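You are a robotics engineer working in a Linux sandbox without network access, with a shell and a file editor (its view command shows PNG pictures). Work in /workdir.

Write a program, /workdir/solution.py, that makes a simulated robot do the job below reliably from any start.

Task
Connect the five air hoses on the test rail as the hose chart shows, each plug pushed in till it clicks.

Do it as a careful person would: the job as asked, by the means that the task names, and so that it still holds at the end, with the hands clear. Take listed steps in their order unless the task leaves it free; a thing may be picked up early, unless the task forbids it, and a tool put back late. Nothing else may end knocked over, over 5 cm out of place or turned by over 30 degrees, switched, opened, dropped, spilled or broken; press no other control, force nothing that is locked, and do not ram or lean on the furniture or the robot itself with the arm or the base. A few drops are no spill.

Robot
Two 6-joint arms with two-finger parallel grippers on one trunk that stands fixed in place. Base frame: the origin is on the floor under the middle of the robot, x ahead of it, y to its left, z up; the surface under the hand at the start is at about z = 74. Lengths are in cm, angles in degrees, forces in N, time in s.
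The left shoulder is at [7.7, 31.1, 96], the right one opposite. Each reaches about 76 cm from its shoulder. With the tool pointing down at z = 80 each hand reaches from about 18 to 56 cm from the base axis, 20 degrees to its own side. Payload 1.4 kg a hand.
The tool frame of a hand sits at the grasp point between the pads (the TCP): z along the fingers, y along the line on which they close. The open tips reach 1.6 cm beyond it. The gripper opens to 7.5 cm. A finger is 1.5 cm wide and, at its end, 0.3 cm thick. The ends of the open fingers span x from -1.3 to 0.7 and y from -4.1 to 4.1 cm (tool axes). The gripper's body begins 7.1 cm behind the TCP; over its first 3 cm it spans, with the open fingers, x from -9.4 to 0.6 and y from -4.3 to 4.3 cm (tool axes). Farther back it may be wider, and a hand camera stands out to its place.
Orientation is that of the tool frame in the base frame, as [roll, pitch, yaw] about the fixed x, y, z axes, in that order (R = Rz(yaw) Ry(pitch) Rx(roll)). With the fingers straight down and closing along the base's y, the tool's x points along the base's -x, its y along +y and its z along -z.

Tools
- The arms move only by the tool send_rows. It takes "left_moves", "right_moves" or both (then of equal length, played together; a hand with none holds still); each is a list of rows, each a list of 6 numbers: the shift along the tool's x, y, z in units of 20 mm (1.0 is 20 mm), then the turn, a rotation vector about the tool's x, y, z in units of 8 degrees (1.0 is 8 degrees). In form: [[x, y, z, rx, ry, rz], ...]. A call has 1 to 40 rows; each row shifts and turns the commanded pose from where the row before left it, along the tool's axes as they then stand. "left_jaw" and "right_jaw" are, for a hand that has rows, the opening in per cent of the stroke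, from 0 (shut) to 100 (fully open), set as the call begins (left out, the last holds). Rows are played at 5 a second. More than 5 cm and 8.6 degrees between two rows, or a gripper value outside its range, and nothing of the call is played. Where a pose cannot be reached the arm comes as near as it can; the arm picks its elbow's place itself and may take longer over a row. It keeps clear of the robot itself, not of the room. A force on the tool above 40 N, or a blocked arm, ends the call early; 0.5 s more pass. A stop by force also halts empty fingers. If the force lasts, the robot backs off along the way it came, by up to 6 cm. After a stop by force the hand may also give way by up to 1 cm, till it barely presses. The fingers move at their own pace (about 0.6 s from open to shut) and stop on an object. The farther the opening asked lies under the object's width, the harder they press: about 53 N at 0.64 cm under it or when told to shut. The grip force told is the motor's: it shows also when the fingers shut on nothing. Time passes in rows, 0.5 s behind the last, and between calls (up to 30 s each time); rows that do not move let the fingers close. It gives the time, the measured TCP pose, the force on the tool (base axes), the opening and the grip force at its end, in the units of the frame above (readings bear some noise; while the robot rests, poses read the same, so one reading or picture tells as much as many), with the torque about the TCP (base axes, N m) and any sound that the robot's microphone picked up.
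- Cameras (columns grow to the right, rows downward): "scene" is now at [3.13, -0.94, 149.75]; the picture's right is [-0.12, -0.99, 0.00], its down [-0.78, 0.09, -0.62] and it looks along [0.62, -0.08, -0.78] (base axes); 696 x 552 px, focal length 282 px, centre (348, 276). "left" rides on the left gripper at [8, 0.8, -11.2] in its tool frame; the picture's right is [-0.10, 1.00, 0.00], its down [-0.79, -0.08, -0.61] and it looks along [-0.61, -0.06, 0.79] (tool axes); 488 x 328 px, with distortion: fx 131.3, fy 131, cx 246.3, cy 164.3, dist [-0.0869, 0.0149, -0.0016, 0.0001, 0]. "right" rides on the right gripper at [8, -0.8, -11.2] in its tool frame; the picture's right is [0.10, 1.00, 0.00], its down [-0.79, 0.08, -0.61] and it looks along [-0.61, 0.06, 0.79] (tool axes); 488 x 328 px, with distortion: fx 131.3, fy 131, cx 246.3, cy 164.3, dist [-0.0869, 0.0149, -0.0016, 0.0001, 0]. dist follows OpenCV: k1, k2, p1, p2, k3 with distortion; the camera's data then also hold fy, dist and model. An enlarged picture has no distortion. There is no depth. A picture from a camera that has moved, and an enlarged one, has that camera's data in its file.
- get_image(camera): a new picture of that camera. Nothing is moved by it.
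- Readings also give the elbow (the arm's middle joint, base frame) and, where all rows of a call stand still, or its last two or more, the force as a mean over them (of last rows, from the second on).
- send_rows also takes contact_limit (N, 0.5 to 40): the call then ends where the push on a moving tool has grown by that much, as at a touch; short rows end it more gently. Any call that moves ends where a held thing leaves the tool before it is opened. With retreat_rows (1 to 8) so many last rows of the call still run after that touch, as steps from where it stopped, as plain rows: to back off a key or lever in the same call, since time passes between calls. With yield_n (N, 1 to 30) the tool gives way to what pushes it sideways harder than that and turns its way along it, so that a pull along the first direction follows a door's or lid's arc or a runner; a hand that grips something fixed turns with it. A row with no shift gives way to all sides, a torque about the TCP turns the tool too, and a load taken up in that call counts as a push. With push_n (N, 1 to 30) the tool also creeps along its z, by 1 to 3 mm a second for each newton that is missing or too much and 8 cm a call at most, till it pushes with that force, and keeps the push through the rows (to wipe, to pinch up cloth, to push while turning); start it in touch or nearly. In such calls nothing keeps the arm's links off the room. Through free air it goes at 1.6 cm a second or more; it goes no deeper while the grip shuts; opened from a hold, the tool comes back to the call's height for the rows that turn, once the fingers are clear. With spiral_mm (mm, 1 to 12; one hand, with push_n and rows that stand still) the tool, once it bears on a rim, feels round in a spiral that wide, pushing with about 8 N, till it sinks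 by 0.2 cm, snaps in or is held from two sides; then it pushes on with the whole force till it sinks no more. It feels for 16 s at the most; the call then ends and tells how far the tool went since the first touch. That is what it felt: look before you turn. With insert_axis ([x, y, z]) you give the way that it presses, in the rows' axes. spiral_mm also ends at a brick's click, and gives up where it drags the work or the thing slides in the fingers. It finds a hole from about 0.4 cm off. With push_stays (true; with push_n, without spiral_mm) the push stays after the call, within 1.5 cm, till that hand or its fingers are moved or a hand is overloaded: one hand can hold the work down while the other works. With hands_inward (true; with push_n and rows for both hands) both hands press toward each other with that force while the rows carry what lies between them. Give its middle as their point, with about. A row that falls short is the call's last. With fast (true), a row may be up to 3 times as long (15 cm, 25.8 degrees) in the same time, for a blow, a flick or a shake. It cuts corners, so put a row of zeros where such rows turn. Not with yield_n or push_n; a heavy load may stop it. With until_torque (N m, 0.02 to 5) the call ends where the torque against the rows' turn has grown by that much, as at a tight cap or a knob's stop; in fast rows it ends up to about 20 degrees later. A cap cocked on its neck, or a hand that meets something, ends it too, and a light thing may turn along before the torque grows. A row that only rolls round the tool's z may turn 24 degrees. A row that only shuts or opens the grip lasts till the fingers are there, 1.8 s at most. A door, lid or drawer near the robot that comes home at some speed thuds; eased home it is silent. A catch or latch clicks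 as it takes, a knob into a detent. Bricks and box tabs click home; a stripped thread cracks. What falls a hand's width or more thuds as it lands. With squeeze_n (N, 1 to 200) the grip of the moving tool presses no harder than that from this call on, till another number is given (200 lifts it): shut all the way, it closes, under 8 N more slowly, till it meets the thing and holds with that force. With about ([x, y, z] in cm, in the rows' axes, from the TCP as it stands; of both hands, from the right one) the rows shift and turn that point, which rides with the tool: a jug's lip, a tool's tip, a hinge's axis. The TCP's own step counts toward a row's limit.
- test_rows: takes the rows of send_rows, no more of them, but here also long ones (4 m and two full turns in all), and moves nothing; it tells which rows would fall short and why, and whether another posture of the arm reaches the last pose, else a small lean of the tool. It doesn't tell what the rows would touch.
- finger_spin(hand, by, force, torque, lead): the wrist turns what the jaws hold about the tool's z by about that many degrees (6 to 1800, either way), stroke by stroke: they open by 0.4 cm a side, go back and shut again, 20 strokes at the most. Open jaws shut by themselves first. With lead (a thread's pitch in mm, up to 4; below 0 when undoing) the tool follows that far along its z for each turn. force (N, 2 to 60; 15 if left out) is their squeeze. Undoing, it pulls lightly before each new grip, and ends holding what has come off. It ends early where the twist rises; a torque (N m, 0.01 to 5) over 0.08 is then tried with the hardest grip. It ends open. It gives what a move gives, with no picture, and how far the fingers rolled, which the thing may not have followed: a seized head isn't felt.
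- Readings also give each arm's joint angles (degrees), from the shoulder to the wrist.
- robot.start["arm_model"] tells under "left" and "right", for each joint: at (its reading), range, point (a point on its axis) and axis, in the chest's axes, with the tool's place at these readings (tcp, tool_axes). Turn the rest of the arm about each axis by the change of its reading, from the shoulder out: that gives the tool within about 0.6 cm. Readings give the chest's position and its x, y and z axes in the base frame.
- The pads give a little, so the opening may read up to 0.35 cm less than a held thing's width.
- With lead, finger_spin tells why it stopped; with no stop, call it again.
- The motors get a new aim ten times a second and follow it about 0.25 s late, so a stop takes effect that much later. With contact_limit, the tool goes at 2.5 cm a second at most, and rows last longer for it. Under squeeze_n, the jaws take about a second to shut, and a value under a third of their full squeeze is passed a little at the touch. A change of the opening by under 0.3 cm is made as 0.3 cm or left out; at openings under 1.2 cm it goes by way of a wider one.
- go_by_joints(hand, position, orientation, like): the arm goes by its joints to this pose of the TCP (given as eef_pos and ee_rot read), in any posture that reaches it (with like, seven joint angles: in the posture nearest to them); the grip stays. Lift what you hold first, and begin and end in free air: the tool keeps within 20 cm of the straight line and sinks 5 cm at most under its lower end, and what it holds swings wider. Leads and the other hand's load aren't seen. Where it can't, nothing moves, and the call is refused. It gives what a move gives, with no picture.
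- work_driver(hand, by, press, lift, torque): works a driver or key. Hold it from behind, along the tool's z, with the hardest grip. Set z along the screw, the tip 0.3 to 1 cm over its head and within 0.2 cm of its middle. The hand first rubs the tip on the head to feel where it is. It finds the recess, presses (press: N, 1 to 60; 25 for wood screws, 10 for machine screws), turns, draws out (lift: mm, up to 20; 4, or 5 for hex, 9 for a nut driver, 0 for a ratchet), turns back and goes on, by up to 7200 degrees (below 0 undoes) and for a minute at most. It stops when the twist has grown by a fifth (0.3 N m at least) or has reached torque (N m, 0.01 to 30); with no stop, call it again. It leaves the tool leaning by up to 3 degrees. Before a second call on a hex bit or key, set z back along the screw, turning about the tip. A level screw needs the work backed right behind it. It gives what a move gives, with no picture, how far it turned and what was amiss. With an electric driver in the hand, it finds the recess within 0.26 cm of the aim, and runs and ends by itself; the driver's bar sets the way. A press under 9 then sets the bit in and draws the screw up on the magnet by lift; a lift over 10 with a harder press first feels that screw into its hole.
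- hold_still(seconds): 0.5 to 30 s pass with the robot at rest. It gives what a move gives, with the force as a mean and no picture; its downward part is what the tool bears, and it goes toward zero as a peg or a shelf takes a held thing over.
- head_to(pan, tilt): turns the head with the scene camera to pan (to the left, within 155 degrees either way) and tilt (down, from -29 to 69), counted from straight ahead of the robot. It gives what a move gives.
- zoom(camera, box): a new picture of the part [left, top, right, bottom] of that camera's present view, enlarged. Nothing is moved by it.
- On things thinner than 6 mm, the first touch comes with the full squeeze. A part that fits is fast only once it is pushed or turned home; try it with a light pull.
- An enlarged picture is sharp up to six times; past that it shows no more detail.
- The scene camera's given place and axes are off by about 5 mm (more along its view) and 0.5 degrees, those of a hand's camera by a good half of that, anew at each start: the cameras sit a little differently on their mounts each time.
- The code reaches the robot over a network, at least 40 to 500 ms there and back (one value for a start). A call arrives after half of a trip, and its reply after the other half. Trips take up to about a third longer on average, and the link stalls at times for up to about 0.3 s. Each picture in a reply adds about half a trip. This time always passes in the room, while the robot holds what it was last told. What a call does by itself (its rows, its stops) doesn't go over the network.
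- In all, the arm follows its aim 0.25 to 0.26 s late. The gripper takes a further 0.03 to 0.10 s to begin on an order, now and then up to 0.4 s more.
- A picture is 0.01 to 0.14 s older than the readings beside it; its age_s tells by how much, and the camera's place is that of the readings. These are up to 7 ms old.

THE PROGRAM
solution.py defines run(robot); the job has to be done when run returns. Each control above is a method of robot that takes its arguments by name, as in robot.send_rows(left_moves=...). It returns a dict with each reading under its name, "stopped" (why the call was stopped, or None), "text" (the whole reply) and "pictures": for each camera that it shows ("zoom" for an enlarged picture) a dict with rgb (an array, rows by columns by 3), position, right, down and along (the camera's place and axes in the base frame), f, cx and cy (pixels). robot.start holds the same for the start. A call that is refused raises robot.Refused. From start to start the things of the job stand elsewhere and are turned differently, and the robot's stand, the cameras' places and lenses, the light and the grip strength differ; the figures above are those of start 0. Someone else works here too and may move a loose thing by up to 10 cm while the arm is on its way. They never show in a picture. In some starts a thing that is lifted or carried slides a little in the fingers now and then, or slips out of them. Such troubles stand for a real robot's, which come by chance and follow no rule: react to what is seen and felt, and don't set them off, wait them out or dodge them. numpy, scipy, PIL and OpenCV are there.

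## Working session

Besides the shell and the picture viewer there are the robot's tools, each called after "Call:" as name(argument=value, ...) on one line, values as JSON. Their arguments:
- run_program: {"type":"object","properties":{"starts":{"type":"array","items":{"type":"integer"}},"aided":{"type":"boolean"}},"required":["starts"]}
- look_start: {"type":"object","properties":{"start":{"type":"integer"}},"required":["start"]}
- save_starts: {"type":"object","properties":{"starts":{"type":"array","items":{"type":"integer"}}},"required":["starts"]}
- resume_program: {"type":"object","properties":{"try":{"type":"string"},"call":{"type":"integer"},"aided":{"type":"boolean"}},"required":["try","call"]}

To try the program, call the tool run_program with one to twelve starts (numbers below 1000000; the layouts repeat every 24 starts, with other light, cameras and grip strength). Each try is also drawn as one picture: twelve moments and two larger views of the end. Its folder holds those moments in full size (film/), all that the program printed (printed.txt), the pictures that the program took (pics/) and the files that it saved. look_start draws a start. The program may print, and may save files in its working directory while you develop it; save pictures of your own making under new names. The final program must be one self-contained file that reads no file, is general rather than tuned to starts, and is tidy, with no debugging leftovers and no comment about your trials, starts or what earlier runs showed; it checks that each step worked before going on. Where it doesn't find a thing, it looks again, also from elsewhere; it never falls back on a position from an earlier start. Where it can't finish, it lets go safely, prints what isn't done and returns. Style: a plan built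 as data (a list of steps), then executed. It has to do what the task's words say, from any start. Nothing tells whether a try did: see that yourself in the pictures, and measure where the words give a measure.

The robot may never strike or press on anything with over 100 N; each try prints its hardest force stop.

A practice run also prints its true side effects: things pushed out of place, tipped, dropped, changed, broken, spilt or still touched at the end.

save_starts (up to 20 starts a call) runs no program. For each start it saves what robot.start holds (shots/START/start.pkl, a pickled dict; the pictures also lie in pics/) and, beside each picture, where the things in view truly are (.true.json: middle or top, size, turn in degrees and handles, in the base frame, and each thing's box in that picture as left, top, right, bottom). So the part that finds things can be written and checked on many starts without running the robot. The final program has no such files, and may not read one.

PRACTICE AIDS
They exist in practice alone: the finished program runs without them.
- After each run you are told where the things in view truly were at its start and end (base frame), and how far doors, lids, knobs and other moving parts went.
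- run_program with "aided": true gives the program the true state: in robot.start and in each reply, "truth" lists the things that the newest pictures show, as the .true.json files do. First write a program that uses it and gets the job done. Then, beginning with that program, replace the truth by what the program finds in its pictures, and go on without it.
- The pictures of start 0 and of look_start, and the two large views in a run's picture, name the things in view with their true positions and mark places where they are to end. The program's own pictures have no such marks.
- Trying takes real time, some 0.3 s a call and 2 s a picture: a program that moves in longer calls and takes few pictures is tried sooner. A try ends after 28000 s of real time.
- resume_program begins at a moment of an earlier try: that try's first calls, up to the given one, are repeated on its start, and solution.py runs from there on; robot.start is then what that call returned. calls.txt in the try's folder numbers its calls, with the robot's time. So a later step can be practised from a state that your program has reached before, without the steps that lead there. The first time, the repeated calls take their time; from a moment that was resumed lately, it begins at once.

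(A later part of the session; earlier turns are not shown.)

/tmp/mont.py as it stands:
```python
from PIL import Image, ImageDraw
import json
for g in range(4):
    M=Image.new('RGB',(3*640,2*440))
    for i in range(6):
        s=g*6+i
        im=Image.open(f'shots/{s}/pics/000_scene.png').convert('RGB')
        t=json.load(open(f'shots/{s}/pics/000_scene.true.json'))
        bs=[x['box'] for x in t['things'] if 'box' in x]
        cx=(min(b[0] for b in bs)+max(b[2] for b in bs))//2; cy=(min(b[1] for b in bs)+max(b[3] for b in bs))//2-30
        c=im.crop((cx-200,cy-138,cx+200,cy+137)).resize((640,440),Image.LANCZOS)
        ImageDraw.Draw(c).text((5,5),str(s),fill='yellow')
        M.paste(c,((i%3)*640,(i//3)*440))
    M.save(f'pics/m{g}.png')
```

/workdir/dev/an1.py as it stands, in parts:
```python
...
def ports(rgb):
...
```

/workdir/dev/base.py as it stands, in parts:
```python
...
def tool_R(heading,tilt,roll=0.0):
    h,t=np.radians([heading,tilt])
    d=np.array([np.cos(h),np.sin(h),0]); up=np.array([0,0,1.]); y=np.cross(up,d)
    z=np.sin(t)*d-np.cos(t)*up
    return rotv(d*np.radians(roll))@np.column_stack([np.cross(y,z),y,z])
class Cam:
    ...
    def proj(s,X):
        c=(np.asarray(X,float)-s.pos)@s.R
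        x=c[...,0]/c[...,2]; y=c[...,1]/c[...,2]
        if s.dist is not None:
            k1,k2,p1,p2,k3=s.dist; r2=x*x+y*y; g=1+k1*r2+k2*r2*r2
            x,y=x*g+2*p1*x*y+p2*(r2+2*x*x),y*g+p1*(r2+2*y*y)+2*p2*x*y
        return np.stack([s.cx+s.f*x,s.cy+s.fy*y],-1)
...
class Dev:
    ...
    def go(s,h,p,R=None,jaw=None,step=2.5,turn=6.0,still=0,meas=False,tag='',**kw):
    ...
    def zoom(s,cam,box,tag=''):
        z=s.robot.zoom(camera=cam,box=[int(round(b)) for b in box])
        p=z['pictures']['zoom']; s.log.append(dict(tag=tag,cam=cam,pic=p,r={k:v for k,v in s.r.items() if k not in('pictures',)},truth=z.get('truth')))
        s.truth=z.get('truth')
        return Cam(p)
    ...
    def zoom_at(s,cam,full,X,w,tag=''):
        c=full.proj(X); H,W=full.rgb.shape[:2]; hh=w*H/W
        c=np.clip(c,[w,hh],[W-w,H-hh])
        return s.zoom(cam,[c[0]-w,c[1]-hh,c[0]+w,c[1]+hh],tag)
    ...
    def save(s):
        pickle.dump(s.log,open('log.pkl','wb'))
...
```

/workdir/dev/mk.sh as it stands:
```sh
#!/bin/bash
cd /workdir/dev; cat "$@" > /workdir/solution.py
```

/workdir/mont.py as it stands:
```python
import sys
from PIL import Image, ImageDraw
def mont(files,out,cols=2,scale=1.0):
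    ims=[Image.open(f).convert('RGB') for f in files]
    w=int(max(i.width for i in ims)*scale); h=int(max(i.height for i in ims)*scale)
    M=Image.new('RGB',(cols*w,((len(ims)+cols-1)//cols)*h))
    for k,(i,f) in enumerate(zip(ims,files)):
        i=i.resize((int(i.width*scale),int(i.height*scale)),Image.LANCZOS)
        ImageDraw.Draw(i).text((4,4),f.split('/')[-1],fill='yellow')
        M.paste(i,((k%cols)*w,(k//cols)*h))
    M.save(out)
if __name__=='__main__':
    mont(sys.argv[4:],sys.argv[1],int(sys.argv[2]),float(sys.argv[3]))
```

```bash
cd /workdir
cd dev && cat > geo.py <<'E'
import numpy as np
import cv2
from scipy.optimize import least_squares
from scipy.spatial.transform import Rotation

UP = np.array([0.0, 0.0, 1.0])


def unit(v):
    v = np.asarray(v, float)
    return v / np.linalg.norm(v, axis=-1, keepdims=True)


def turn(vector):
    """Rotation matrix of a rotation vector (radians)."""
    return cv2.Rodrigues(np.asarray(vector, float))[0]


def turn_of(matrix):
    """Rotation vector (radians) of a rotation matrix."""
    return Rotation.from_matrix(matrix).as_rotvec()


def frame(rotation, position):
    pose = np.eye(4)
    pose[:3, :3], pose[:3, 3] = rotation, position
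    return pose


def inverse(pose):
    return frame(pose[:3, :3].T, -pose[:3, :3].T @ pose[:3, 3])


def apply(pose, points):
    return np.asarray(points, float) @ pose[:3, :3].T + pose[:3, 3]


def shifted(pose, shift):
    return frame(pose[:3, :3], pose[:3, 3] + shift)


def squared_up(matrix):
    u, _, v = np.linalg.svd(np.asarray(matrix, float))
    return u @ v


def wrap(degrees):
    return (degrees + 180.0) % 360.0 - 180.0


def level(heading):
    """Level unit vector with this heading (degrees)."""
    return np.array([np.cos(np.radians(heading)), np.sin(np.radians(heading)), 0.0])


def heading_of(vector):
    return float(np.degrees(np.arctan2(vector[1], vector[0])))


def axes_along(direction):
    """Axes with x along the direction and y level."""
    x = unit(direction)
    y = unit(np.cross(UP, x))
    return np.column_stack([x, y, np.cross(x, y)])


def tool_axes(heading, tilt, roll=0.0):
    """Fingers down, leaning by tilt towards the heading, then rolled about the heading."""
    ahead = level(heading)
    y = np.cross(UP, ahead)
    z = np.sin(np.radians(tilt)) * ahead - np.cos(np.radians(tilt)) * UP
    return turn(ahead * np.radians(roll)) @ np.column_stack([np.cross(y, z), y, z])


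class View:
    """A picture without distortion, with its camera's pose."""

    def __init__(self, picture):
        self.rgb = np.asarray(picture["rgb"], np.float32)
        self.pose = frame(squared_up(np.column_stack([picture["right"], picture["down"], picture["along"]])),
                          picture["position"])
        self.f = float(picture["f"])
        self.centre = np.array([picture["cx"], picture["cy"]], float)
        self.size = np.array(self.rgb.shape[1::-1])

    def project(self, points, pose=None):
        local = apply(inverse(self.pose if pose is None else pose), points)
        return self.centre - 0.5 + self.f * local[..., :2] / np.maximum(local[..., 2:], 0.1)

    def ray(self, pixels):
        xy = (np.asarray(pixels, float) + 0.5 - self.centre) / self.f
        return np.concatenate([xy, np.ones(xy.shape[:-1] + (1,))], -1) @ self.pose[:3, :3].T

    def at_height(self, pixels, z):
        ray = self.ray(pixels)
        return self.pose[:3, 3] + ray * (z - self.pose[2, 3]) / np.minimum(ray[..., 2:], -1e-3)

    def inside(self, pixels, margin=1):
        return np.all((pixels >= margin) & (pixels <= self.size - 1 - margin), axis=-1)

    def scale_at(self, point):
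        """Pixels per cm at a point."""
        return self.f / max(apply(inverse(self.pose), point)[2], 1.0)


def sample(image, pixels):
    """Bilinear samples of an image at an array of pixel places with two leading axes."""
    pixels = np.asarray(pixels, np.float32)
    return cv2.remap(image, pixels[..., 0], pixels[..., 1], cv2.INTER_LINEAR, borderMode=cv2.BORDER_REPLICATE)


def peak_of(scores):
    """Best score of a map and its place (column, row) to a fraction of a cell."""
    row, col = np.unravel_index(np.argmax(scores), scores.shape)
    place = np.array([col, row], float)
    for axis, (line, at) in enumerate(((scores[row], col), (scores[:, col], row))):
        if 0 < at < len(line) - 1:
            bend = line[at - 1] - 2 * line[at] + line[at + 1]
            place[axis] += 0.5 * (line[at - 1] - line[at + 1]) / min(bend, -1e-9)
    return float(scores[row, col]), place

E
cat > rail.py <<'E'

PORTS = {"UP": 0.0, "DOWN": 4.2, "A": 10.0, "B": 14.2, "C": 18.4, "D": 22.6, "P": 26.8,
         "IN": 32.6, "OUT": 36.8, "AIR": 42.6}
PORT_U = np.array(list(PORTS.values()))
PORT_HEIGHT = 4.2
FACE_RES = 20
FACE_U = (-5.0, 47.6)
FACE_V = (-6.0, 6.0)


def blueness(rgb):
    return (rgb[..., 2] - 0.5 * (rgb[..., 0] + rgb[..., 1])) / (rgb.sum(-1) + 30.0)


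def ring_pattern(radius):
    """Blueness of a port's rings at these distances from its middle."""
    return np.interp(radius, [0.38, 0.5, 0.73, 0.83, 1.0, 1.12], [0.0, 1.0, 1.0, -0.8, -0.8, 0.0]).astype(np.float32)


class Rail:
    """The test rail. Its frame has its origin in the first port, x into the ports, y to the left, z up."""

    def __init__(self, pose):
        self.pose = pose
        self.patches = []

    @property
    def table_z(self):
        return self.pose[2, 3] - PORT_HEIGHT

    @property
    def heading(self):
        return heading_of(self.pose[:3, 0])

    def point(self, u, out=0.0, v=0.0):
        """The place u along the row of ports, out in front of the face and v above the ports."""
        u, out, v = np.broadcast_arrays(u, out, v)
        return apply(self.pose, np.stack([-out, -u, v], -1))

    def coordinates(self, points):
        """u, out and v of places."""
        local = apply(inverse(self.pose), points)
        return np.stack([-local[..., 1], -local[..., 0], local[..., 2]], -1)

    @staticmethod
    def posed(x):
        return Rail(frame(turn([0, 0, x[3]]), x[:3]))

    @classmethod
    def find(cls, view, table_z):
        """Looks for the row of ten rings in a wide view."""
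        middle = view.at_height(view.size / 2.0, table_z + PORT_HEIGHT)
        scale = view.scale_at(middle)
        squash = abs(unit(middle - view.pose[:3, 3])[0])
        half = np.ceil(1.5 * scale * np.array([1, squash])).astype(int)
        cols, rows = np.meshgrid(np.arange(-half[0], half[0] + 1), np.arange(-half[1], half[1] + 1))
        pattern = ring_pattern(np.hypot(cols, rows / squash) / scale)
        image = cv2.GaussianBlur(blueness(view.rgb), (0, 0), 0.7)
        match = cv2.matchTemplate(image, pattern, cv2.TM_CCOEFF_NORMED)
        rows, cols = np.nonzero((match == cv2.dilate(match, np.ones((9, 9)))) & (match > 0.5))
        best = np.argsort(-match[rows, cols])[:30]
        pixels = np.column_stack([cols[best], rows[best]]) + half
        places = view.at_height(pixels, table_z + PORT_HEIGHT)[:, :2]
        top = (0.0, None)
        for first in places:
            for second in places:
                span = np.linalg.norm(second - first)
                if span < 12 or (second - first)[1] > -0.7 * span:
                    continue
                for i, j in zip(*np.nonzero(np.abs(PORT_U[None] - PORT_U[:, None] - span) < 0.04 * span)):
                    row = first + np.outer((PORT_U - PORT_U[i]) / (PORT_U[j] - PORT_U[i]), second - first)
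                    gaps = np.linalg.norm(row[:, None] - places, axis=2)
                    score = np.clip(1.5 - gaps.min(1) / 0.5, 0, 1).sum()
                    if score > top[0]:
                        top = (score, row, gaps)
        if top[0] < 7.0:
            return None
        _, row, gaps = top
        seen = gaps.min(1) < 0.7
        guess = np.r_[row[0], table_z + PORT_HEIGHT, np.radians(heading_of(row[-1] - row[0]) + 90)]
        return cls.fitted(guess, [(view, u, pixels[k]) for u, k in zip(PORT_U[seen], gaps.argmin(1)[seen])])

    @classmethod
    def fitted(cls, guess, sightings):
        def misses(x):
            rail = cls.posed(x)
            return np.concatenate([view.project(rail.point(u)) - pixel for view, u, pixel in sightings])
        return cls.posed(least_squares(misses, guess, loss="soft_l1").x)

    def flatten(self, view, pose=None):
        """The face as the view shows it, seen square on, and where the view covers it."""
        u = np.arange(FACE_U[0] * FACE_RES, FACE_U[1] * FACE_RES) / FACE_RES
        v = -np.arange(FACE_V[0] * FACE_RES, FACE_V[1] * FACE_RES) / FACE_RES
        pixels = view.project(self.point(u[None], 0.0, v[:, None]), pose)
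        return sample(view.rgb, pixels), view.inside(pixels)

    @staticmethod
    def cell(u, v):
        return np.round([(u - FACE_U[0]) * FACE_RES, (FACE_V[1] - v) * FACE_RES]).astype(int)

    def refined(self, views):
        """A closer fit to enlarged views, with the face's print kept as patches to steer by."""
        half, reach = int(1.3 * FACE_RES), int(0.8 * FACE_RES)
        steps = np.arange(-half, half + 1) / FACE_RES
        pattern = ring_pattern(np.hypot(*np.meshgrid(steps, steps)))
        sightings = []
        for view in views:
            face, covered = self.flatten(view)
            for u in PORT_U:
                col, row = self.cell(u, 0.0)
                window = np.s_[row - half - reach:row + half + reach + 1, col - half - reach:col + half + reach + 1]
                if covered[window].all():
                    score, place = peak_of(cv2.matchTemplate(blueness(face[window]), pattern, cv2.TM_CCOEFF_NORMED))
                    du, dv = (place - reach) / FACE_RES
                    if score > 0.7:
                        sightings.append((view, u, view.project(self.point(u + du, 0.0, -dv))))
        if len({u for _, u, _ in sightings}) < 8:
            return None
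        rail = self.fitted(np.r_[self.pose[:3, 3], np.radians(self.heading)], sightings)
        faces, covers = zip(*(rail.flatten(view) for view in views))
        covers = np.array(covers, np.float32)[..., None]
        rail.cut_patches((np.array(faces) * covers).sum(0) / np.maximum(covers.sum(0), 1.0))
        return rail

    @staticmethod
    def print_of(face):
        """Shading-free picture of what is printed on the face."""
        return cv2.GaussianBlur(np.log(face[..., 0] + face[..., 1] + 25.0), (0, 0), 1.0)

    def cut_patches(self, face):
        image = self.print_of(face)
        spots = [(u + du, dv, 0.6, 0.6) for u in PORT_U for du in (-0.65, 0.65) for dv in (-0.65, 0.65)]
        spots += [(u + du, 2.7, 0.85, 0.95) for u in PORT_U for du in (-1.1, 0.0, 1.1)]
        for first, last in ((-1.2, 5.4), (13.0, 23.8), (31.4, 38.0), (41.3, 43.9)):
            spots += [(u, -2.7, 0.8, 0.62) for u in np.linspace(first, last, int((last - first) / 1.0) + 1)]
        for u, v, half_u, half_v in spots:
            (col, row), half = self.cell(u, v), (np.array([half_u, half_v]) * FACE_RES).astype(int)
            patch = image[row - half[1]:row + half[1] + 1, col - half[0]:col + half[0] + 1].copy()
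            if patch.std() > 0.12:
                self.patches.append((np.array([col, row]), half, patch))

    def match_maps(self, view, pose, reach):
        face, covered = self.flatten(view, pose)
        pad = int(reach * FACE_RES)
        image = np.pad(self.print_of(face), pad, mode="edge")
        maps = []
        for cell, half, patch in self.patches:
            (left, top), (right, bottom) = cell - half, cell + half + 1
            if covered[top:bottom, left:right].all():
                window = image[top:bottom + 2 * pad, left:right + 2 * pad]
                maps.append((cell, cv2.matchTemplate(window, patch, cv2.TM_CCOEFF_NORMED)))
        return maps, pad

    def locate_camera(self, view, guess, reach):
        """The true pose of a camera that sees the face, from a guess that is off by up to reach (cm) there.

        Returns the pose and the number of patches that agree with it, or None.
        """
        pose = guess
        maps, pad = self.match_maps(view, pose, reach)
        if len(maps) < 6:
            return None
        votes = sum(cv2.dilate(np.clip(scores - 0.55, 0, None) ** 2, np.ones((5, 5))) for _, scores in maps)
        du, dv = (peak_of(cv2.GaussianBlur(votes, (0, 0), 2.0))[1] - pad) / FACE_RES
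        pose = shifted(pose, self.point(0.0) - self.point(du, 0.0, -dv))
        for window, least in ((0.5, 0.78), (0.3, 0.82), (0.15, 0.85)):
            maps, pad = self.match_maps(view, pose, window)
            places, pixels = [], []
            for cell, scores in maps:
                score, place = peak_of(scores)
                if score > least and np.abs(place - pad).max() < pad:
                    u, v = np.array([cell, cell + place - pad]).T / FACE_RES
                    both = self.point(FACE_U[0] + u, 0.0, FACE_V[1] - v)
                    places.append(both[0])
                    pixels.append(view.project(both[1], pose))
            if len(places) < 6:
                return None
            places, pixels = np.array(places), np.array(pixels)
            pivot, start = places.mean(0), pose
            scale = view.scale_at(pivot)

            def moved(x):
                rotation = turn(x[3:])
                return frame(rotation, pivot - rotation @ pivot + x[:3]) @ start

            def misses(x):
                trial = moved(x)
                seen = (view.project(places, trial) - pixels) / (0.025 * scale)
                return np.r_[seen.ravel(), turn_of(trial[:3, :3] @ guess[:3, :3].T) / np.radians(3.0)]

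            fit = least_squares(misses, np.zeros(6), loss="cauchy", f_scale=1.5)
            pose = moved(fit.x)
        agreeing = int((np.linalg.norm(fit.fun[:-3].reshape(-1, 2), axis=1) < 3.0).sum())
        return (pose, agreeing) if agreeing >= 6 else None

E
cat > t_rail.py <<'E'
exec(open('geo.py').read()+open('rail.py').read())
import pickle,time
np.set_printoptions(precision=2,suppress=True,linewidth=170)
L=pickle.load(open('../runs/005_start3/log.pkl','rb'))
views=[View(l['pic']) for l in L[1:4]]
rail=Rail.posed([49.35,20.45,78,0.006]).refined(views).refined(views)
print(rail.pose[:3,3],rail.heading,len(rail.patches))
for run in ('005','006','007'):
  for l in pickle.load(open(f'../runs/{run}_start3/log.pkl','rb')):
    if l['cam']=='scene' or 'dist' in l['pic']: continue
    v=View(l['pic']); t=time.time(); r=rail.locate_camera(v,v.pose,1.8)
    if r is None: print(run,l['cam'],l['tag'],'none'); continue
    h=l['cam']; T=frame(Rotation.from_euler('xyz',l['r'][h+'_ee_rot'],degrees=True).as_matrix(),l['r'][h+'_eef_pos'])
    D=r[0]@inverse(v.pose)
    print(run,h,round(v.f),r[1],'tcp',T[:3,3],'d',apply(D,T[:3,3])-T[:3,3],'rot',np.degrees(turn_of(D[:3,:3])),round(time.time()-t,2))
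E
python3 t_rail.py
```

```text
[49.19 20.41 78.21] 0.3269671946118296 98
005 left 241 74 tcp [37.89 12.14 84.31] d [ 0.26 -1.2   0.25] rot [-1.55 -1.9   1.22] 0.25
005 left 517 40 tcp [37.89 12.14 84.31] d [ 0.24 -1.14  0.24] rot [-1.67 -2.04  1.02] 0.18
005 left 241 61 tcp [41.49 12.22 82.01] d [ 0.18 -1.29  0.27] rot [-1.39 -1.98  1.05] 0.17
005 left 517 30 tcp [41.49 12.22 82.01] d [ 0.16 -1.23  0.26] rot [-1.57 -2.14  0.75] 0.17
005 left 517 39 tcp [43.61  1.58 82.99] d [ 0.28 -1.16  0.21] rot [-1.62 -1.76  1.28] 0.19
005 left 517 20 tcp [43.89  1.33 78.48] d [ 0.24 -1.23  0.25] rot [-1.46 -1.77  1.33] 0.15
006 left down none
006 right 264 47 tcp [ 40.1  -15.96  81.63] d [ 0.49 -0.66  0.18] rot [ 1.22 -3.    1.72] 0.19
006 left shut none
006 right 264 45 tcp [ 40.08 -15.96  81.61] d [ 0.49 -0.65  0.18] rot [ 1.21 -2.97  1.73] 0.21
006 left 514 10 tcp [42.12  2.59 77.78] d [ 0.29 -1.22  0.37] rot [-1.29 -0.35  1.49] 0.12
006 right 264 52 tcp [ 40.06 -15.96  81.6 ] d [ 0.49 -0.65  0.17] rot [ 1.24 -2.99  1.73] 0.17
006 left 514 29 tcp [39.06  2.36 83.78] d [ 0.15 -1.22  0.04] rot [-1.74 -1.98  1.08] 0.15
006 right 264 51 tcp [ 40.07 -15.95  81.56] d [ 0.49 -0.65  0.18] rot [ 1.23 -3.01  1.73] 0.18
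006 right 264 48 tcp [ 40.05 -15.95  81.54] d [ 0.51 -0.62  0.16] rot [ 1.24 -2.98  1.74] 0.22
006 left 234 76 tcp [39.11  2.24 95.59] d [ 0.05 -1.35 -0.02] rot [-1.7  -2.08  1.27] 0.26
006 left 514 10 tcp [39.31  1.74 79.34] d [ 0.16 -1.21  0.03] rot [-1.81 -2.48  0.76] 0.17
006 right 264 48 tcp [ 40.03 -15.94  81.52] d [ 0.49 -0.62  0.17] rot [ 1.24 -2.99  1.74] 0.25
006 left 514 14 tcp [39.11 11.96 78.31] d [ 0.16 -1.3   0.29] rot [-1.45 -2.1   0.9 ] 0.16
006 right 264 49 tcp [ 40.02 -15.94  81.51] d [ 0.5  -0.61  0.16] rot [ 1.24 -2.98  1.75] 0.19
006 left 514 18 tcp [44.09 11.88 78.92] d [ 0.14 -1.23  0.29] rot [-1.54 -2.39  0.72] 0.11
006 right 264 46 tcp [ 39.99 -15.93  81.53] d [ 0.5  -0.61  0.16] rot [ 1.25 -3.    1.76] 0.2
007 left  none
007 left  none
007 left  none
007 left  none
007 left  none
007 left  none
007 left  none
007 left  none
007 left  none
007 left  none
007 left  none
007 left  none
007 left  none
007 left  none
007 left  none
007 left  none
007 left  none
007 left  none
```

```bash
cd /workdir/dev && cat > exp5.py <<'E'
def run(robot):
    d=Dev(robot)
    d.r=robot.head_to(pan=0,tilt=55)
    for h,s in (('left',1),('right',-1)):
        p,R=d.pose(h)
        if p[2]<100: d.go(h,[p[0],p[1],102])
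        if abs(p[1])<42: d.go(h,[26,46*s,102],tool_R(0,0),step=4)
    sc=d.image('scene')
    def box(pts,tag):
        u=sc.proj(np.array(pts,float)); lo,hi=u.min(0),u.max(0)
        return d.zoom('scene',[lo[0],lo[1],hi[0],hi[1]],tag)
    box([[44,36,78],[44,-36,78],[64,0,78]],'wide')
    rail=Rail.find(View(d.log[-1]['pic']),74.0)
    for u in (6,21.3,36.6): d.zoom_at('scene',sc,rail.point(u),58,'face')
    rail=rail.refined([View(l['pic']) for l in d.log[-3:]])
    for s in (1,-1): box([[26,-3*s,74],[26,52*s,74],[85,-3*s,74]],'table')
    for t in d.truth:
        if 'hose' in t['name']: d.zoom_at('scene',sc,t['centre'],58,t['name'])
    print('RAIL',rail.pose[:3,3],rail.point(21.3),round(rail.heading,1),len(rail.patches))
    d.save()
E
./mk.sh base.py geo.py rail.py exp5.py
```

```text
(no output)
```

Call:
run_program(starts=[0], aided=true)

```text
start 0: the program ran to its end; ended at 10 s after 14 calls; force stops 0; side effects: none; picture: runs/009_start0/film.png
truly, at the start (base frame, cm): red air hose middle [43.7, -42.5, 74.5]; red plug middle [41.1, -33.4, 74.8], turned -8.0 degrees; red plug middle [48.7, -34.5, 74.8], turned -8.0 degrees; yellow air hose middle [65.1, 35.4, 74.5]; yellow plug middle [68.6, 26.6, 74.8], turned 178.0 degrees; yellow plug middle [61.0, 26.9, 74.8], turned 178.0 degrees; green air hose middle [46.9, 39.6, 74.5]; green plug middle [47.6, 30.2, 74.8], turned 161.0 degrees; green plug middle [40.5, 32.7, 74.8], turned 161.0 degrees; white air hose middle [59.7, -42.0, 74.5]; white plug middle [58.7, -32.7, 74.8], turned -17.0 degrees; blue air hose middle [38.2, 11.0, 74.5]; blue plug middle [46.8, 14.7, 74.8], turned -91.0 degrees; blue plug middle [46.7, 7.1, 74.8], turned -91.0 degrees
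truly, at the end (base frame, cm): red air hose middle [43.7, -42.5, 74.5]; red plug middle [41.1, -33.4, 74.8], turned -8.0 degrees; red plug middle [48.7, -34.5, 74.8], turned -8.0 degrees; yellow air hose middle [65.1, 35.4, 74.5]; yellow plug middle [68.6, 26.6, 74.8], turned 178.0 degrees; yellow plug middle [61.0, 26.9, 74.8], turned 178.0 degrees; green air hose middle [46.9, 39.6, 74.5]; green plug middle [47.6, 30.2, 74.8], turned 161.0 degrees; green plug middle [40.5, 32.7, 74.8], turned 161.0 degrees; white air hose middle [59.7, -42.0, 74.5]; white plug middle [58.7, -32.7, 74.8], turned -17.0 degrees; white plug middle [65.9, -34.9, 74.8], turned -17.0 degrees; blue air hose middle [38.2, 11.0, 74.5]; blue plug middle [46.8, 14.7, 74.8], turned -91.0 degrees; blue plug middle [46.7, 7.1, 74.8], turned -91.0 degrees
 t 4.1 right at [ 25.65 -45.91 102.06] err [-0.35  0.09  0.06] [-0.7  0.4  0.1] F [-3.7, 5.2, -3.5]  op 7.5 j [-33   4   0  91  85  91 -33] 
RAIL [48.72 20.93 78.68] [48.61 -0.36 78.68] -0.3 98
```

```bash
cd /workdir/dev && sed -i 's/^def run(robot):/def run(robot):\n    Dev.show=lambda *a:None/' exp5.py && ./mk.sh base.py geo.py rail.py exp5.py
```

```text
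(no output)
```

Call:
run_program(starts=[1,2,3,4,5,6,7,8,9,10,11,12], aided=true)

```text
start 1: the program ran to its end; ended at 8 s after 13 calls; force stops 0; side effects: none; picture: runs/010_start1/film.png
truly, at the start (base frame, cm): red air hose middle [68.0, -25.5, 74.5]; red plug middle [66.7, -16.2, 74.8], turned 32.0 degrees; yellow air hose middle [63.6, 34.6, 74.5]; yellow plug middle [67.9, 26.2, 74.8], turned -177.0 degrees; yellow plug middle [60.3, 25.7, 74.8], turned -176.0 degrees; green air hose middle [47.7, 37.9, 74.5]; green plug middle [55.1, 31.9, 74.8], turned -152.0 degrees; green plug middle [48.3, 28.4, 74.8], turned -152.0 degrees; white air hose middle [70.9, -36.8, 74.5]; white plug middle [69.3, -27.5, 74.9], turned -14.0 degrees; white plug middle [76.7, -29.4, 74.8], turned -14.0 degrees; blue air hose middle [32.8, -1.2, 74.5]; blue plug middle [40.7, 3.9, 74.8], turned -82.0 degrees; blue plug middle [41.8, -3.6, 74.8], turned -82.0 degrees
truly, at the end (base frame, cm): red air hose middle [68.0, -25.5, 74.5]; red plug middle [66.7, -16.2, 74.8], turned 32.0 degrees; yellow air hose middle [63.6, 34.6, 74.5]; yellow plug middle [67.9, 26.2, 74.8], turned -177.0 degrees; green air hose middle [47.7, 37.9, 74.5]; green plug middle [55.1, 31.9, 74.8], turned -152.0 degrees; green plug middle [48.3, 28.4, 74.8], turned -152.0 degrees; white air hose middle [70.9, -36.8, 74.5]; white plug middle [69.3, -27.5, 74.9], turned -14.0 degrees; white plug middle [76.7, -29.4, 74.8], turned -14.0 degrees; blue air hose middle [32.8, -1.2, 74.5]; blue plug middle [40.7, 3.9, 74.8], turned -82.0 degrees; blue plug middle [41.8, -3.6, 74.8], turned -82.0 degrees
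RAIL [48.85 21.5  78.49] [48.79  0.2  78.49] -0.2 98

start 2: the program ran to its end; ended at 11 s after 16 calls; force stops 0; side effects: none; picture: runs/010_start2/film.png
truly, at the start (base frame, cm): red air hose middle [50.0, -29.7, 74.5]; red plug middle [45.2, -21.6, 74.8], turned 7.0 degrees; red plug middle [52.7, -20.7, 74.8], turned 7.0 degrees; yellow air hose middle [66.5, 48.8, 74.5]; yellow plug middle [59.7, 42.3, 74.8], turned 158.0 degrees; green air hose middle [33.3, 40.2, 74.5]; green plug middle [41.1, 34.9, 74.8], turned -148.0 degrees; green plug middle [34.7, 30.8, 74.8], turned -148.0 degrees; white air hose middle [64.7, -22.8, 74.5]; white plug middle [70.2, -15.2, 74.8], turned -12.0 degrees; blue air hose middle [31.6, 5.4, 74.5]; blue plug middle [39.1, 11.2, 74.8], turned -77.0 degrees; blue plug middle [40.8, 3.8, 74.8], turned -77.0 degrees
truly, at the end (base frame, cm): red air hose middle [50.0, -29.7, 74.5]; red plug middle [45.2, -21.6, 74.8], turned 7.0 degrees; red plug middle [52.7, -20.7, 74.8], turned 7.0 degrees; yellow air hose middle [66.5, 48.8, 74.5]; yellow plug middle [66.8, 39.4, 74.8], turned 158.0 degrees; yellow plug middle [59.7, 42.3, 74.8], turned 158.0 degrees; green air hose middle [33.3, 40.2, 74.5]; green plug middle [41.1, 34.9, 74.8], turned -148.0 degrees; green plug middle [34.7, 30.8, 74.8], turned -148.0 degrees; white air hose middle [64.7, -22.8, 74.5]; white plug middle [70.2, -15.2, 74.8], turned -12.0 degrees; blue air hose middle [31.6, 5.4, 74.5]; blue plug middle [39.1, 11.2, 74.8], turned -77.0 degrees; blue plug middle [40.8, 3.8, 74.8], turned -77.0 degrees
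RAIL [49.31 30.96 78.86] [49.48  9.66 78.86] 0.5 98

start 3: the program ran to its end; ended at 6 s after 13 calls; force stops 0; side effects: none; picture: runs/010_start3/film.png
truly, at the start (base frame, cm): red air hose middle [43.9, -29.7, 74.5]; red plug middle [37.7, -22.7, 74.8], turned 17.0 degrees; red plug middle [45.0, -20.4, 74.8], turned 17.0 degrees; yellow air hose middle [75.6, 38.0, 74.5]; yellow plug middle [77.2, 28.7, 74.8], turned 166.0 degrees; yellow plug middle [69.8, 30.5, 74.8], turned 166.0 degrees; green air hose middle [52.4, 38.9, 74.5]; green plug middle [52.3, 29.5, 74.8], turned 155.0 degrees; green plug middle [45.3, 32.7, 74.8], turned 156.0 degrees; white air hose middle [55.8, -37.7, 74.5]; white plug middle [49.6, -30.6, 74.8], turned 17.0 degrees; white plug middle [56.8, -28.4, 74.8], turned 17.0 degrees; blue air hose middle [34.0, 0.9, 74.5]; blue plug middle [43.4, 1.2, 74.8], turned -112.0 degrees; blue plug middle [40.6, -5.8, 74.8], turned -112.0 degrees
truly, at the end (base frame, cm): red air hose middle [43.9, -29.7, 74.5]; red plug middle [37.7, -22.7, 74.8], turned 17.0 degrees; red plug middle [45.0, -20.4, 74.8], turned 17.0 degrees; yellow air hose middle [75.6, 38.0, 74.5]; yellow plug middle [77.2, 28.7, 74.8], turned 166.0 degrees; yellow plug middle [69.8, 30.5, 74.8], turned 166.0 degrees; green air hose middle [52.4, 38.9, 74.5]; green plug middle [52.3, 29.5, 74.8], turned 155.0 degrees; green plug middle [45.3, 32.7, 74.8], turned 156.0 degrees; white air hose middle [55.8, -37.7, 74.5]; white plug middle [49.6, -30.6, 74.8], turned 17.0 degrees; white plug middle [56.8, -28.4, 74.8], turned 17.0 degrees; blue air hose middle [34.0, 0.9, 74.5]; blue plug middle [43.4, 1.2, 74.8], turned -112.0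 degrees; blue plug middle [40.6, -5.8, 74.8], turned -112.0 degrees
RAIL [49.19 20.41 78.21] [49.31 -0.89 78.21] 0.3 98

start 4: the program ran to its end; ended at 13 s after 15 calls; force stops 0; side effects: none; picture: runs/010_start4/film.png
truly, at the start (base frame, cm): red air hose middle [35.7, -25.9, 74.5]; red plug middle [33.8, -16.7, 74.8], turned -12.0 degrees; red plug middle [41.2, -18.3, 74.8], turned -12.0 degrees; yellow air hose middle [69.6, 42.0, 74.5]; yellow plug middle [70.8, 32.7, 74.8], turned 163.0 degrees; green air hose middle [41.1, 39.9, 74.5]; green plug middle [47.7, 33.3, 74.8], turned -159.0 degrees; green plug middle [40.6, 30.5, 74.8], turned -159.0 degrees; white air hose middle [60.9, -38.3, 74.5]; blue air hose middle [32.9, -7.1, 74.5]; blue plug middle [39.5, -0.3, 74.8], turned -68.0 degrees; blue plug middle [42.3, -7.4, 74.8], turned -68.0 degrees
truly, at the end (base frame, cm): red air hose middle [35.7, -25.9, 74.5]; red plug middle [33.8, -16.7, 74.8], turned -12.0 degrees; red plug middle [41.2, -18.3, 74.8], turned -12.0 degrees; yellow air hose middle [69.6, 42.0, 74.5]; yellow plug middle [70.8, 32.7, 74.8], turned 163.0 degrees; yellow plug middle [63.5, 34.9, 74.8], turned 163.0 degrees; green air hose middle [41.1, 39.9, 74.5]; green plug middle [47.7, 33.3, 74.8], turned -159.0 degrees; green plug middle [40.6, 30.5, 74.8], turned -159.0 degrees; white air hose middle [60.9, -38.3, 74.5]; white plug middle [56.1, -30.2, 74.8], turned 7.0 degrees; white plug middle [63.6, -29.2, 74.8], turned 7.0 degrees; blue air hose middle [32.9, -7.1, 74.5]; blue plug middle [39.5, -0.3, 74.8], turned -68.0 degrees; blue plug middle [42.3, -7.4, 74.8], turned -68.0 degrees
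RAIL [48.01 21.23 77.82] [48.04 -0.07 77.82] 0.1 98

start 5: the program ran to its end; ended at 3 s after 13 calls; force stops 0; side effects: none; picture: runs/010_start5/film.png
truly, at the start (base frame, cm): red air hose middle [46.1, -26.7, 74.8]; red plug middle [38.6, -21.3, 74.8], turned 33.0 degrees; red plug middle [45.0, -17.2, 74.8], turned 33.0 degrees; yellow air hose middle [60.5, 35.6, 74.5]; yellow plug middle [68.2, 30.2, 74.8], turned -149.0 degrees; yellow plug middle [61.8, 26.3, 74.8], turned -149.0 degrees; green air hose middle [56.4, 42.6, 74.7]; green plug middle [54.1, 33.7, 74.9], turned 142.0 degrees; green plug middle [48.5, 37.6, 74.8], turned 146.0 degrees; white air hose middle [62.2, -40.5, 74.5]; white plug middle [60.0, -31.3, 74.8], turned -10.0 degrees; white plug middle [67.4, -32.6, 74.8], turned -10.0 degrees; blue air hose middle [32.5, 9.6, 74.5]; blue plug middle [41.8, 8.1, 74.8], turned -124.0 degrees; blue plug middle [37.6, 1.7, 74.8], turned -124.0 degrees
truly, at the end (base frame, cm): red air hose middle [46.1, -26.7, 74.8]; red plug middle [38.6, -21.3, 74.8], turned 33.0 degrees; red plug middle [45.0, -17.2, 74.8], turned 33.0 degrees; yellow air hose middle [60.5, 35.6, 74.5]; yellow plug middle [68.2, 30.2, 74.8], turned -149.0 degrees; yellow plug middle [61.8, 26.3, 74.8], turned -149.0 degrees; green air hose middle [56.4, 42.6, 74.7]; green plug middle [54.1, 33.7, 74.9], turned 142.0 degrees; green plug middle [48.5, 37.6, 74.8], turned 146.0 degrees; white air hose middle [62.2, -40.5, 74.5]; white plug middle [60.0, -31.3, 74.8], turned -10.0 degrees; white plug middle [67.4, -32.6, 74.8], turned -10.0 degrees; blue air hose middle [32.5, 9.6, 74.5]; blue plug middle [41.8, 8.1, 74.8], turned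 -124.0 degrees; blue plug middle [37.6, 1.7, 74.8], turned -124.0 degrees
RAIL [48.82 21.57 78.25] [48.79  0.27 78.25] -0.1 98

start 6: the program ran to its end; ended at 5 s after 14 calls; force stops 0; side effects: none; picture: runs/010_start6/film.png
truly, at the start (base frame, cm): red air hose middle [36.1, -41.3, 74.5]; red plug middle [36.0, -31.8, 74.8], turned -24.0 degrees; red plug middle [43.0, -34.9, 74.8], turned -23.0 degrees; yellow air hose middle [65.9, 37.7, 74.5]; yellow plug middle [72.4, 30.9, 74.8], turned -160.0 degrees; yellow plug middle [65.3, 28.3, 74.8], turned -160.0 degrees; green air hose middle [37.0, 26.7, 74.5]; green plug middle [43.4, 19.8, 74.8], turned -160.0 degrees; green plug middle [36.2, 17.3, 74.8], turned -160.0 degrees; white air hose middle [64.8, -43.8, 74.5]; white plug middle [61.0, -35.2, 74.8], turned 1.0 degrees; blue air hose middle [37.8, 2.1, 74.5]; blue plug middle [46.6, 5.3, 74.8], turned -95.0 degrees; blue plug middle [46.0, -2.2, 74.8], turned -95.0 degrees
truly, at the end (base frame, cm): red air hose middle [36.1, -41.3, 74.5]; red plug middle [36.0, -31.8, 74.8], turned -24.0 degrees; red plug middle [43.0, -34.9, 74.8], turned -23.0 degrees; yellow air hose middle [65.9, 37.7, 74.5]; yellow plug middle [72.4, 30.9, 74.8], turned -160.0 degrees; yellow plug middle [65.3, 28.3, 74.8], turned -160.0 degrees; green air hose middle [37.0, 26.7, 74.5]; green plug middle [43.4, 19.8, 74.8], turned -160.0 degrees; green plug middle [36.2, 17.3, 74.8], turned -160.0 degrees; white air hose middle [64.8, -43.8, 74.5]; white plug middle [61.0, -35.2, 74.8], turned 1.0 degrees; white plug middle [68.6, -35.1, 74.8], turned 1.0 degrees; blue air hose middle [37.8, 2.1, 74.5]; blue plug middle [46.6,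 5.3, 74.8], turned -95.0 degrees; blue plug middle [46.0, -2.2, 74.8], turned -95.0 degrees
RAIL [48.93 21.58 78.52] [48.93  0.28 78.52] 0.0 98

start 7: the program ran to its end; ended at 12 s after 15 calls; force stops 0; side effects: none; picture: runs/010_start7/film.png
truly, at the start (base frame, cm): red air hose middle [44.2, -42.0, 74.5]; red plug middle [39.0, -34.1, 74.8], turned 10.0 degrees; red plug middle [46.5, -32.8, 74.8], turned 10.0 degrees; yellow plug middle [73.4, 22.8, 74.8], turned -162.0 degrees; green air hose middle [40.0, 40.6, 74.5]; green plug middle [43.8, 32.0, 74.8], turned 180.0 degrees; green plug middle [36.2, 32.0, 74.8], turned 180.0 degrees; white air hose middle [70.9, -39.4, 74.5]; blue air hose middle [34.6, -0.5, 74.5]; blue plug middle [44.1, -0.8, 74.8], turned -117.0 degrees; blue plug middle [40.7, -7.6, 74.8], turned -116.0 degrees
truly, at the end (base frame, cm): red air hose middle [44.2, -42.0, 74.5]; red plug middle [39.0, -34.1, 74.8], turned 10.0 degrees; red plug middle [46.5, -32.8, 74.8], turned 10.0 degrees; yellow air hose middle [67.1, 29.8, 74.5]; yellow plug middle [73.4, 22.8, 74.8], turned -162.0 degrees; yellow plug middle [66.1, 20.5, 74.8], turned -162.0 degrees; green air hose middle [40.0, 40.6, 74.5]; green plug middle [43.8, 32.0, 74.8], turned 180.0 degrees; green plug middle [36.2, 32.0, 74.8], turned 180.0 degrees; white air hose middle [70.9, -39.4, 74.5]; white plug middle [64.3, -32.8, 74.8], turned 21.0 degrees; white plug middle [71.3, -30.0, 74.8], turned 21.0 degrees; blue air hose middle [34.6, -0.5, 74.5]; blue plug middle [44.1, -0.8, 74.8], turned -117.0 degrees; blue plug middle [40.7, -7.6, 74.8], turned -116.0 degrees
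RAIL [48.79 21.15 78.34] [48.93 -0.15 78.34] 0.4 98

start 8: the program ran to its end; ended at 5 s after 13 calls; force stops 0; side effects: none; picture: runs/010_start8/film.png
truly, at the start (base frame, cm): red air hose middle [37.4, -33.5, 74.5]; red plug middle [34.4, -24.6, 74.8], turned -5.0 degrees; red plug middle [41.9, -25.3, 74.8], turned -5.0 degrees; yellow air hose middle [59.1, 41.7, 74.5]; yellow plug middle [66.4, 35.8, 74.8], turned -153.0 degrees; yellow plug middle [59.6, 32.3, 74.8], turned -153.0 degrees; green air hose middle [50.2, 35.8, 74.5]; green plug middle [48.6, 26.6, 74.8], turned 146.0 degrees; green plug middle [42.2, 30.8, 74.8], turned 146.0 degrees; white air hose middle [63.0, -26.2, 74.5]; white plug middle [69.8, -19.6, 74.8], turned -22.0 degrees; blue air hose middle [36.7, 7.8, 74.5]; blue plug middle [45.3, 11.6, 74.8], turned -90.0 degrees; blue plug middle [45.3, 4.0, 74.8], turned -90.0 degrees
truly, at the end (base frame, cm): red air hose middle [37.4, -33.5, 74.5]; red plug middle [34.4, -24.6, 74.8], turned -5.0 degrees; red plug middle [41.9, -25.3, 74.8], turned -5.0 degrees; yellow air hose middle [59.1, 41.7, 74.5]; yellow plug middle [66.4, 35.8, 74.8], turned -153.0 degrees; yellow plug middle [59.6, 32.3, 74.8], turned -153.0 degrees; green air hose middle [50.2, 35.8, 74.5]; green plug middle [48.6, 26.6, 74.8], turned 146.0 degrees; green plug middle [42.2, 30.8, 74.8], turned 146.0 degrees; white air hose middle [63.0, -26.2, 74.5]; white plug middle [69.8, -19.6, 74.8], turned -22.0 degrees; blue air hose middle [36.7, 7.8, 74.5]; blue plug middle [45.3, 11.6, 74.8], turned -90.0 degrees; blue plug middle [45.3, 4.0, 74.8], turned -90.0 degrees
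RAIL [48.72 20.85 78.23] [48.87 -0.45 78.23] 0.4 98

start 9: the program ran to its end; ended at 6 s after 14 calls; force stops 0; side effects: none; picture: runs/010_start9/film.png
truly, at the start (base frame, cm): red air hose middle [45.3, -46.7, 74.5]; red plug middle [42.6, -37.7, 74.8], turned -8.0 degrees; red plug middle [50.2, -38.7, 74.8], turned -7.0 degrees; yellow plug middle [61.8, 27.3, 74.8], turned 161.0 degrees; green air hose middle [55.2, 33.4, 74.5]; green plug middle [46.9, 29.0, 74.8], turned 142.0 degrees; white air hose middle [70.6, -40.1, 74.5]; white plug middle [71.4, -30.7, 74.8], turned -28.0 degrees; white plug middle [78.1, -34.3, 74.8], turned -28.0 degrees; blue air hose middle [32.9, -6.8, 74.5]; blue plug middle [40.2, -0.8, 74.8], turned -75.0 degrees; blue plug middle [42.2, -8.2, 74.8], turned -75.0 degrees
truly, at the end (base frame, cm): red air hose middle [45.3, -46.7, 74.5]; red plug middle [42.6, -37.7, 74.8], turned -8.0 degrees; red plug middle [50.2, -38.7, 74.8], turned -7.0 degrees; yellow air hose middle [68.2, 34.2, 74.5]; yellow plug middle [69.0, 24.8, 74.8], turned 161.0 degrees; yellow plug middle [61.8, 27.3, 74.8], turned 161.0 degrees; green air hose middle [55.2, 33.4, 74.5]; green plug middle [52.8, 24.3, 74.8], turned 142.0 degrees; green plug middle [46.9, 29.0, 74.8], turned 142.0 degrees; white air hose middle [70.6, -40.1, 74.5]; white plug middle [71.4, -30.7, 74.8], turned -28.0 degrees; white plug middle [78.1, -34.3, 74.8], turned -28.0 degrees; blue air hose middle [32.9, -6.8, 74.5]; blue plug middle [40.2, -0.8, 74.8], turned -75.0 degrees; blue plug middle [42.2, -8.2, 74.8], turned -75.0 degrees
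RAIL [48.91 16.85 79.66] [48.77 -4.45 79.66] -0.4 98

start 10: the program ran to its end; ended at 6 s after 13 calls; force stops 0; side effects: none; picture: runs/010_start10/film.png
truly, at the start (base frame, cm): red air hose middle [53.4, -42.4, 74.5]; red plug middle [47.4, -35.1, 74.8], turned 15.0 degrees; red plug middle [54.8, -33.1, 74.8], turned 15.0 degrees; yellow air hose middle [66.5, 41.8, 74.5]; yellow plug middle [70.6, 33.4, 74.8], turned -178.0 degrees; yellow plug middle [63.0, 33.1, 74.8], turned -177.0 degrees; green air hose middle [44.3, 35.3, 74.5]; green plug middle [52.1, 29.9, 74.8], turned -148.0 degrees; green plug middle [45.6, 25.9, 74.8], turned -148.0 degrees; white air hose middle [69.4, -39.6, 74.5]; white plug middle [64.7, -31.4, 74.8], turned 7.0 degrees; white plug middle [72.2, -30.6, 74.8], turned 7.0 degrees; blue air hose middle [30.7, 4.9, 74.5]; blue plug middle [40.1, 5.7, 74.8], turned -110.0 degrees; blue plug middle [37.5, -1.5, 74.8], turned -110.0 degrees
truly, at the end (base frame, cm): red air hose middle [53.4, -42.4, 74.5]; red plug middle [47.4, -35.1, 74.8], turned 15.0 degrees; red plug middle [54.8, -33.1, 74.8], turned 15.0 degrees; yellow air hose middle [66.5, 41.8, 74.5]; yellow plug middle [70.6, 33.4, 74.8], turned -178.0 degrees; yellow plug middle [63.0, 33.1, 74.8], turned -177.0 degrees; green air hose middle [44.3, 35.3, 74.5]; green plug middle [52.1, 29.9, 74.8], turned -148.0 degrees; green plug middle [45.6, 25.9, 74.8], turned -148.0 degrees; white air hose middle [69.4, -39.6, 74.5]; white plug middle [64.7, -31.4, 74.8], turned 7.0 degrees; white plug middle [72.2, -30.6, 74.8], turned 7.0 degrees; blue air hose middle [30.7, 4.9, 74.5]; blue plug middle [40.1, 5.7, 74.8], turned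 -110.0 degrees; blue plug middle [37.5, -1.5, 74.8], turned -110.0 degrees
RAIL [48.24 22.12 78.03] [48.29  0.82 78.03] 0.1 98

start 11: the program ran to its end; ended at 12 s after 14 calls; force stops 0; side effects: none; picture: runs/010_start11/film.png
truly, at the start (base frame, cm): red air hose middle [34.1, -39.1, 74.5]; red plug middle [35.6, -29.9, 74.8], turned -33.0 degrees; red plug middle [42.0, -34.0, 74.8], turned -33.0 degrees; yellow air hose middle [64.5, 32.8, 74.5]; yellow plug middle [67.2, 23.8, 74.8], turned 173.0 degrees; green air hose middle [46.1, 32.2, 74.5]; green plug middle [44.0, 23.0, 74.8], turned 144.0 degrees; green plug middle [37.9, 27.5, 74.8], turned 144.0 degrees; white air hose middle [62.2, -40.5, 74.5]; white plug middle [58.3, -31.9, 74.8], turned 1.0 degrees; blue air hose middle [32.6, -4.5, 74.5]; blue plug middle [38.3, 3.0, 74.8], turned -62.0 degrees; blue plug middle [41.9, -3.7, 74.8], turned -62.0 degrees
truly, at the end (base frame, cm): red air hose middle [34.1, -39.1, 74.5]; red plug middle [35.6, -29.9, 74.8], turned -33.0 degrees; red plug middle [42.0, -34.0, 74.8], turned -33.0 degrees; yellow air hose middle [64.5, 32.8, 74.5]; yellow plug middle [67.2, 23.8, 74.8], turned 173.0 degrees; green air hose middle [46.1, 32.2, 74.5]; green plug middle [44.0, 23.0, 74.8], turned 144.0 degrees; green plug middle [37.9, 27.5, 74.8], turned 144.0 degrees; white air hose middle [62.2, -40.5, 74.5]; white plug middle [58.3, -31.9, 74.8], turned 1.0 degrees; white plug middle [65.9, -31.8, 74.8], turned 1.0 degrees; blue air hose middle [32.6, -4.5, 74.5]; blue plug middle [38.3, 3.0, 74.8], turned -62.0 degrees; blue plug middle [41.9, -3.7, 74.8], turned -62.0 degrees
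RAIL [49.38 21.78 78.93] [49.24  0.48 78.93] -0.4 98

start 12: the program ran to its end; ended at 3 s after 13 calls; force stops 0; side effects: none; picture: runs/010_start12/film.png
truly, at the start (base frame, cm): red air hose middle [49.3, -46.8, 74.5]; red plug middle [44.9, -38.5, 74.8], turned 4.0 degrees; red plug middle [52.5, -38.0, 74.8], turned 4.0 degrees; yellow air hose middle [64.2, 37.4, 74.5]; yellow plug middle [69.3, 29.4, 74.8], turned -171.0 degrees; yellow plug middle [61.8, 28.3, 74.8], turned -171.0 degrees; green air hose middle [39.8, 21.9, 74.5]; green plug middle [43.9, 13.4, 74.8], turned -177.0 degrees; green plug middle [36.4, 13.0, 74.8], turned -177.0 degrees; white air hose middle [69.5, -39.4, 74.5]; white plug middle [68.2, -30.0, 74.8], turned -16.0 degrees; white plug middle [75.6, -32.2, 74.8], turned -16.0 degrees; blue air hose middle [34.3, -5.8, 74.5]; blue plug middle [41.2, 0.6, 74.8], turned -71.0 degrees; blue plug middle [43.6, -6.6, 74.8], turned -71.0 degrees
truly, at the end (base frame, cm): red air hose middle [49.3, -46.8, 74.5]; red plug middle [44.9, -38.5, 74.8], turned 4.0 degrees; red plug middle [52.5, -38.0, 74.8], turned 4.0 degrees; yellow air hose middle [64.2, 37.4, 74.5]; yellow plug middle [69.3, 29.4, 74.8], turned -171.0 degrees; yellow plug middle [61.8, 28.3, 74.8], turned -171.0 degrees; green air hose middle [39.8, 21.9, 74.5]; green plug middle [43.9, 13.4, 74.8], turned -177.0 degrees; green plug middle [36.4, 13.0, 74.8], turned -177.0 degrees; white air hose middle [69.5, -39.4, 74.5]; white plug middle [68.2, -30.0, 74.8], turned -16.0 degrees; white plug middle [75.6, -32.2, 74.8], turned -16.0 degrees; blue air hose middle [34.3, -5.8, 74.5]; blue plug middle [41.2, 0.6, 74.8],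 turned -71.0 degrees; blue plug middle [43.6, -6.6, 74.8], turned -71.0 degrees
RAIL [48.88 16.39 77.99] [48.69 -4.91 77.99] -0.5 98
```

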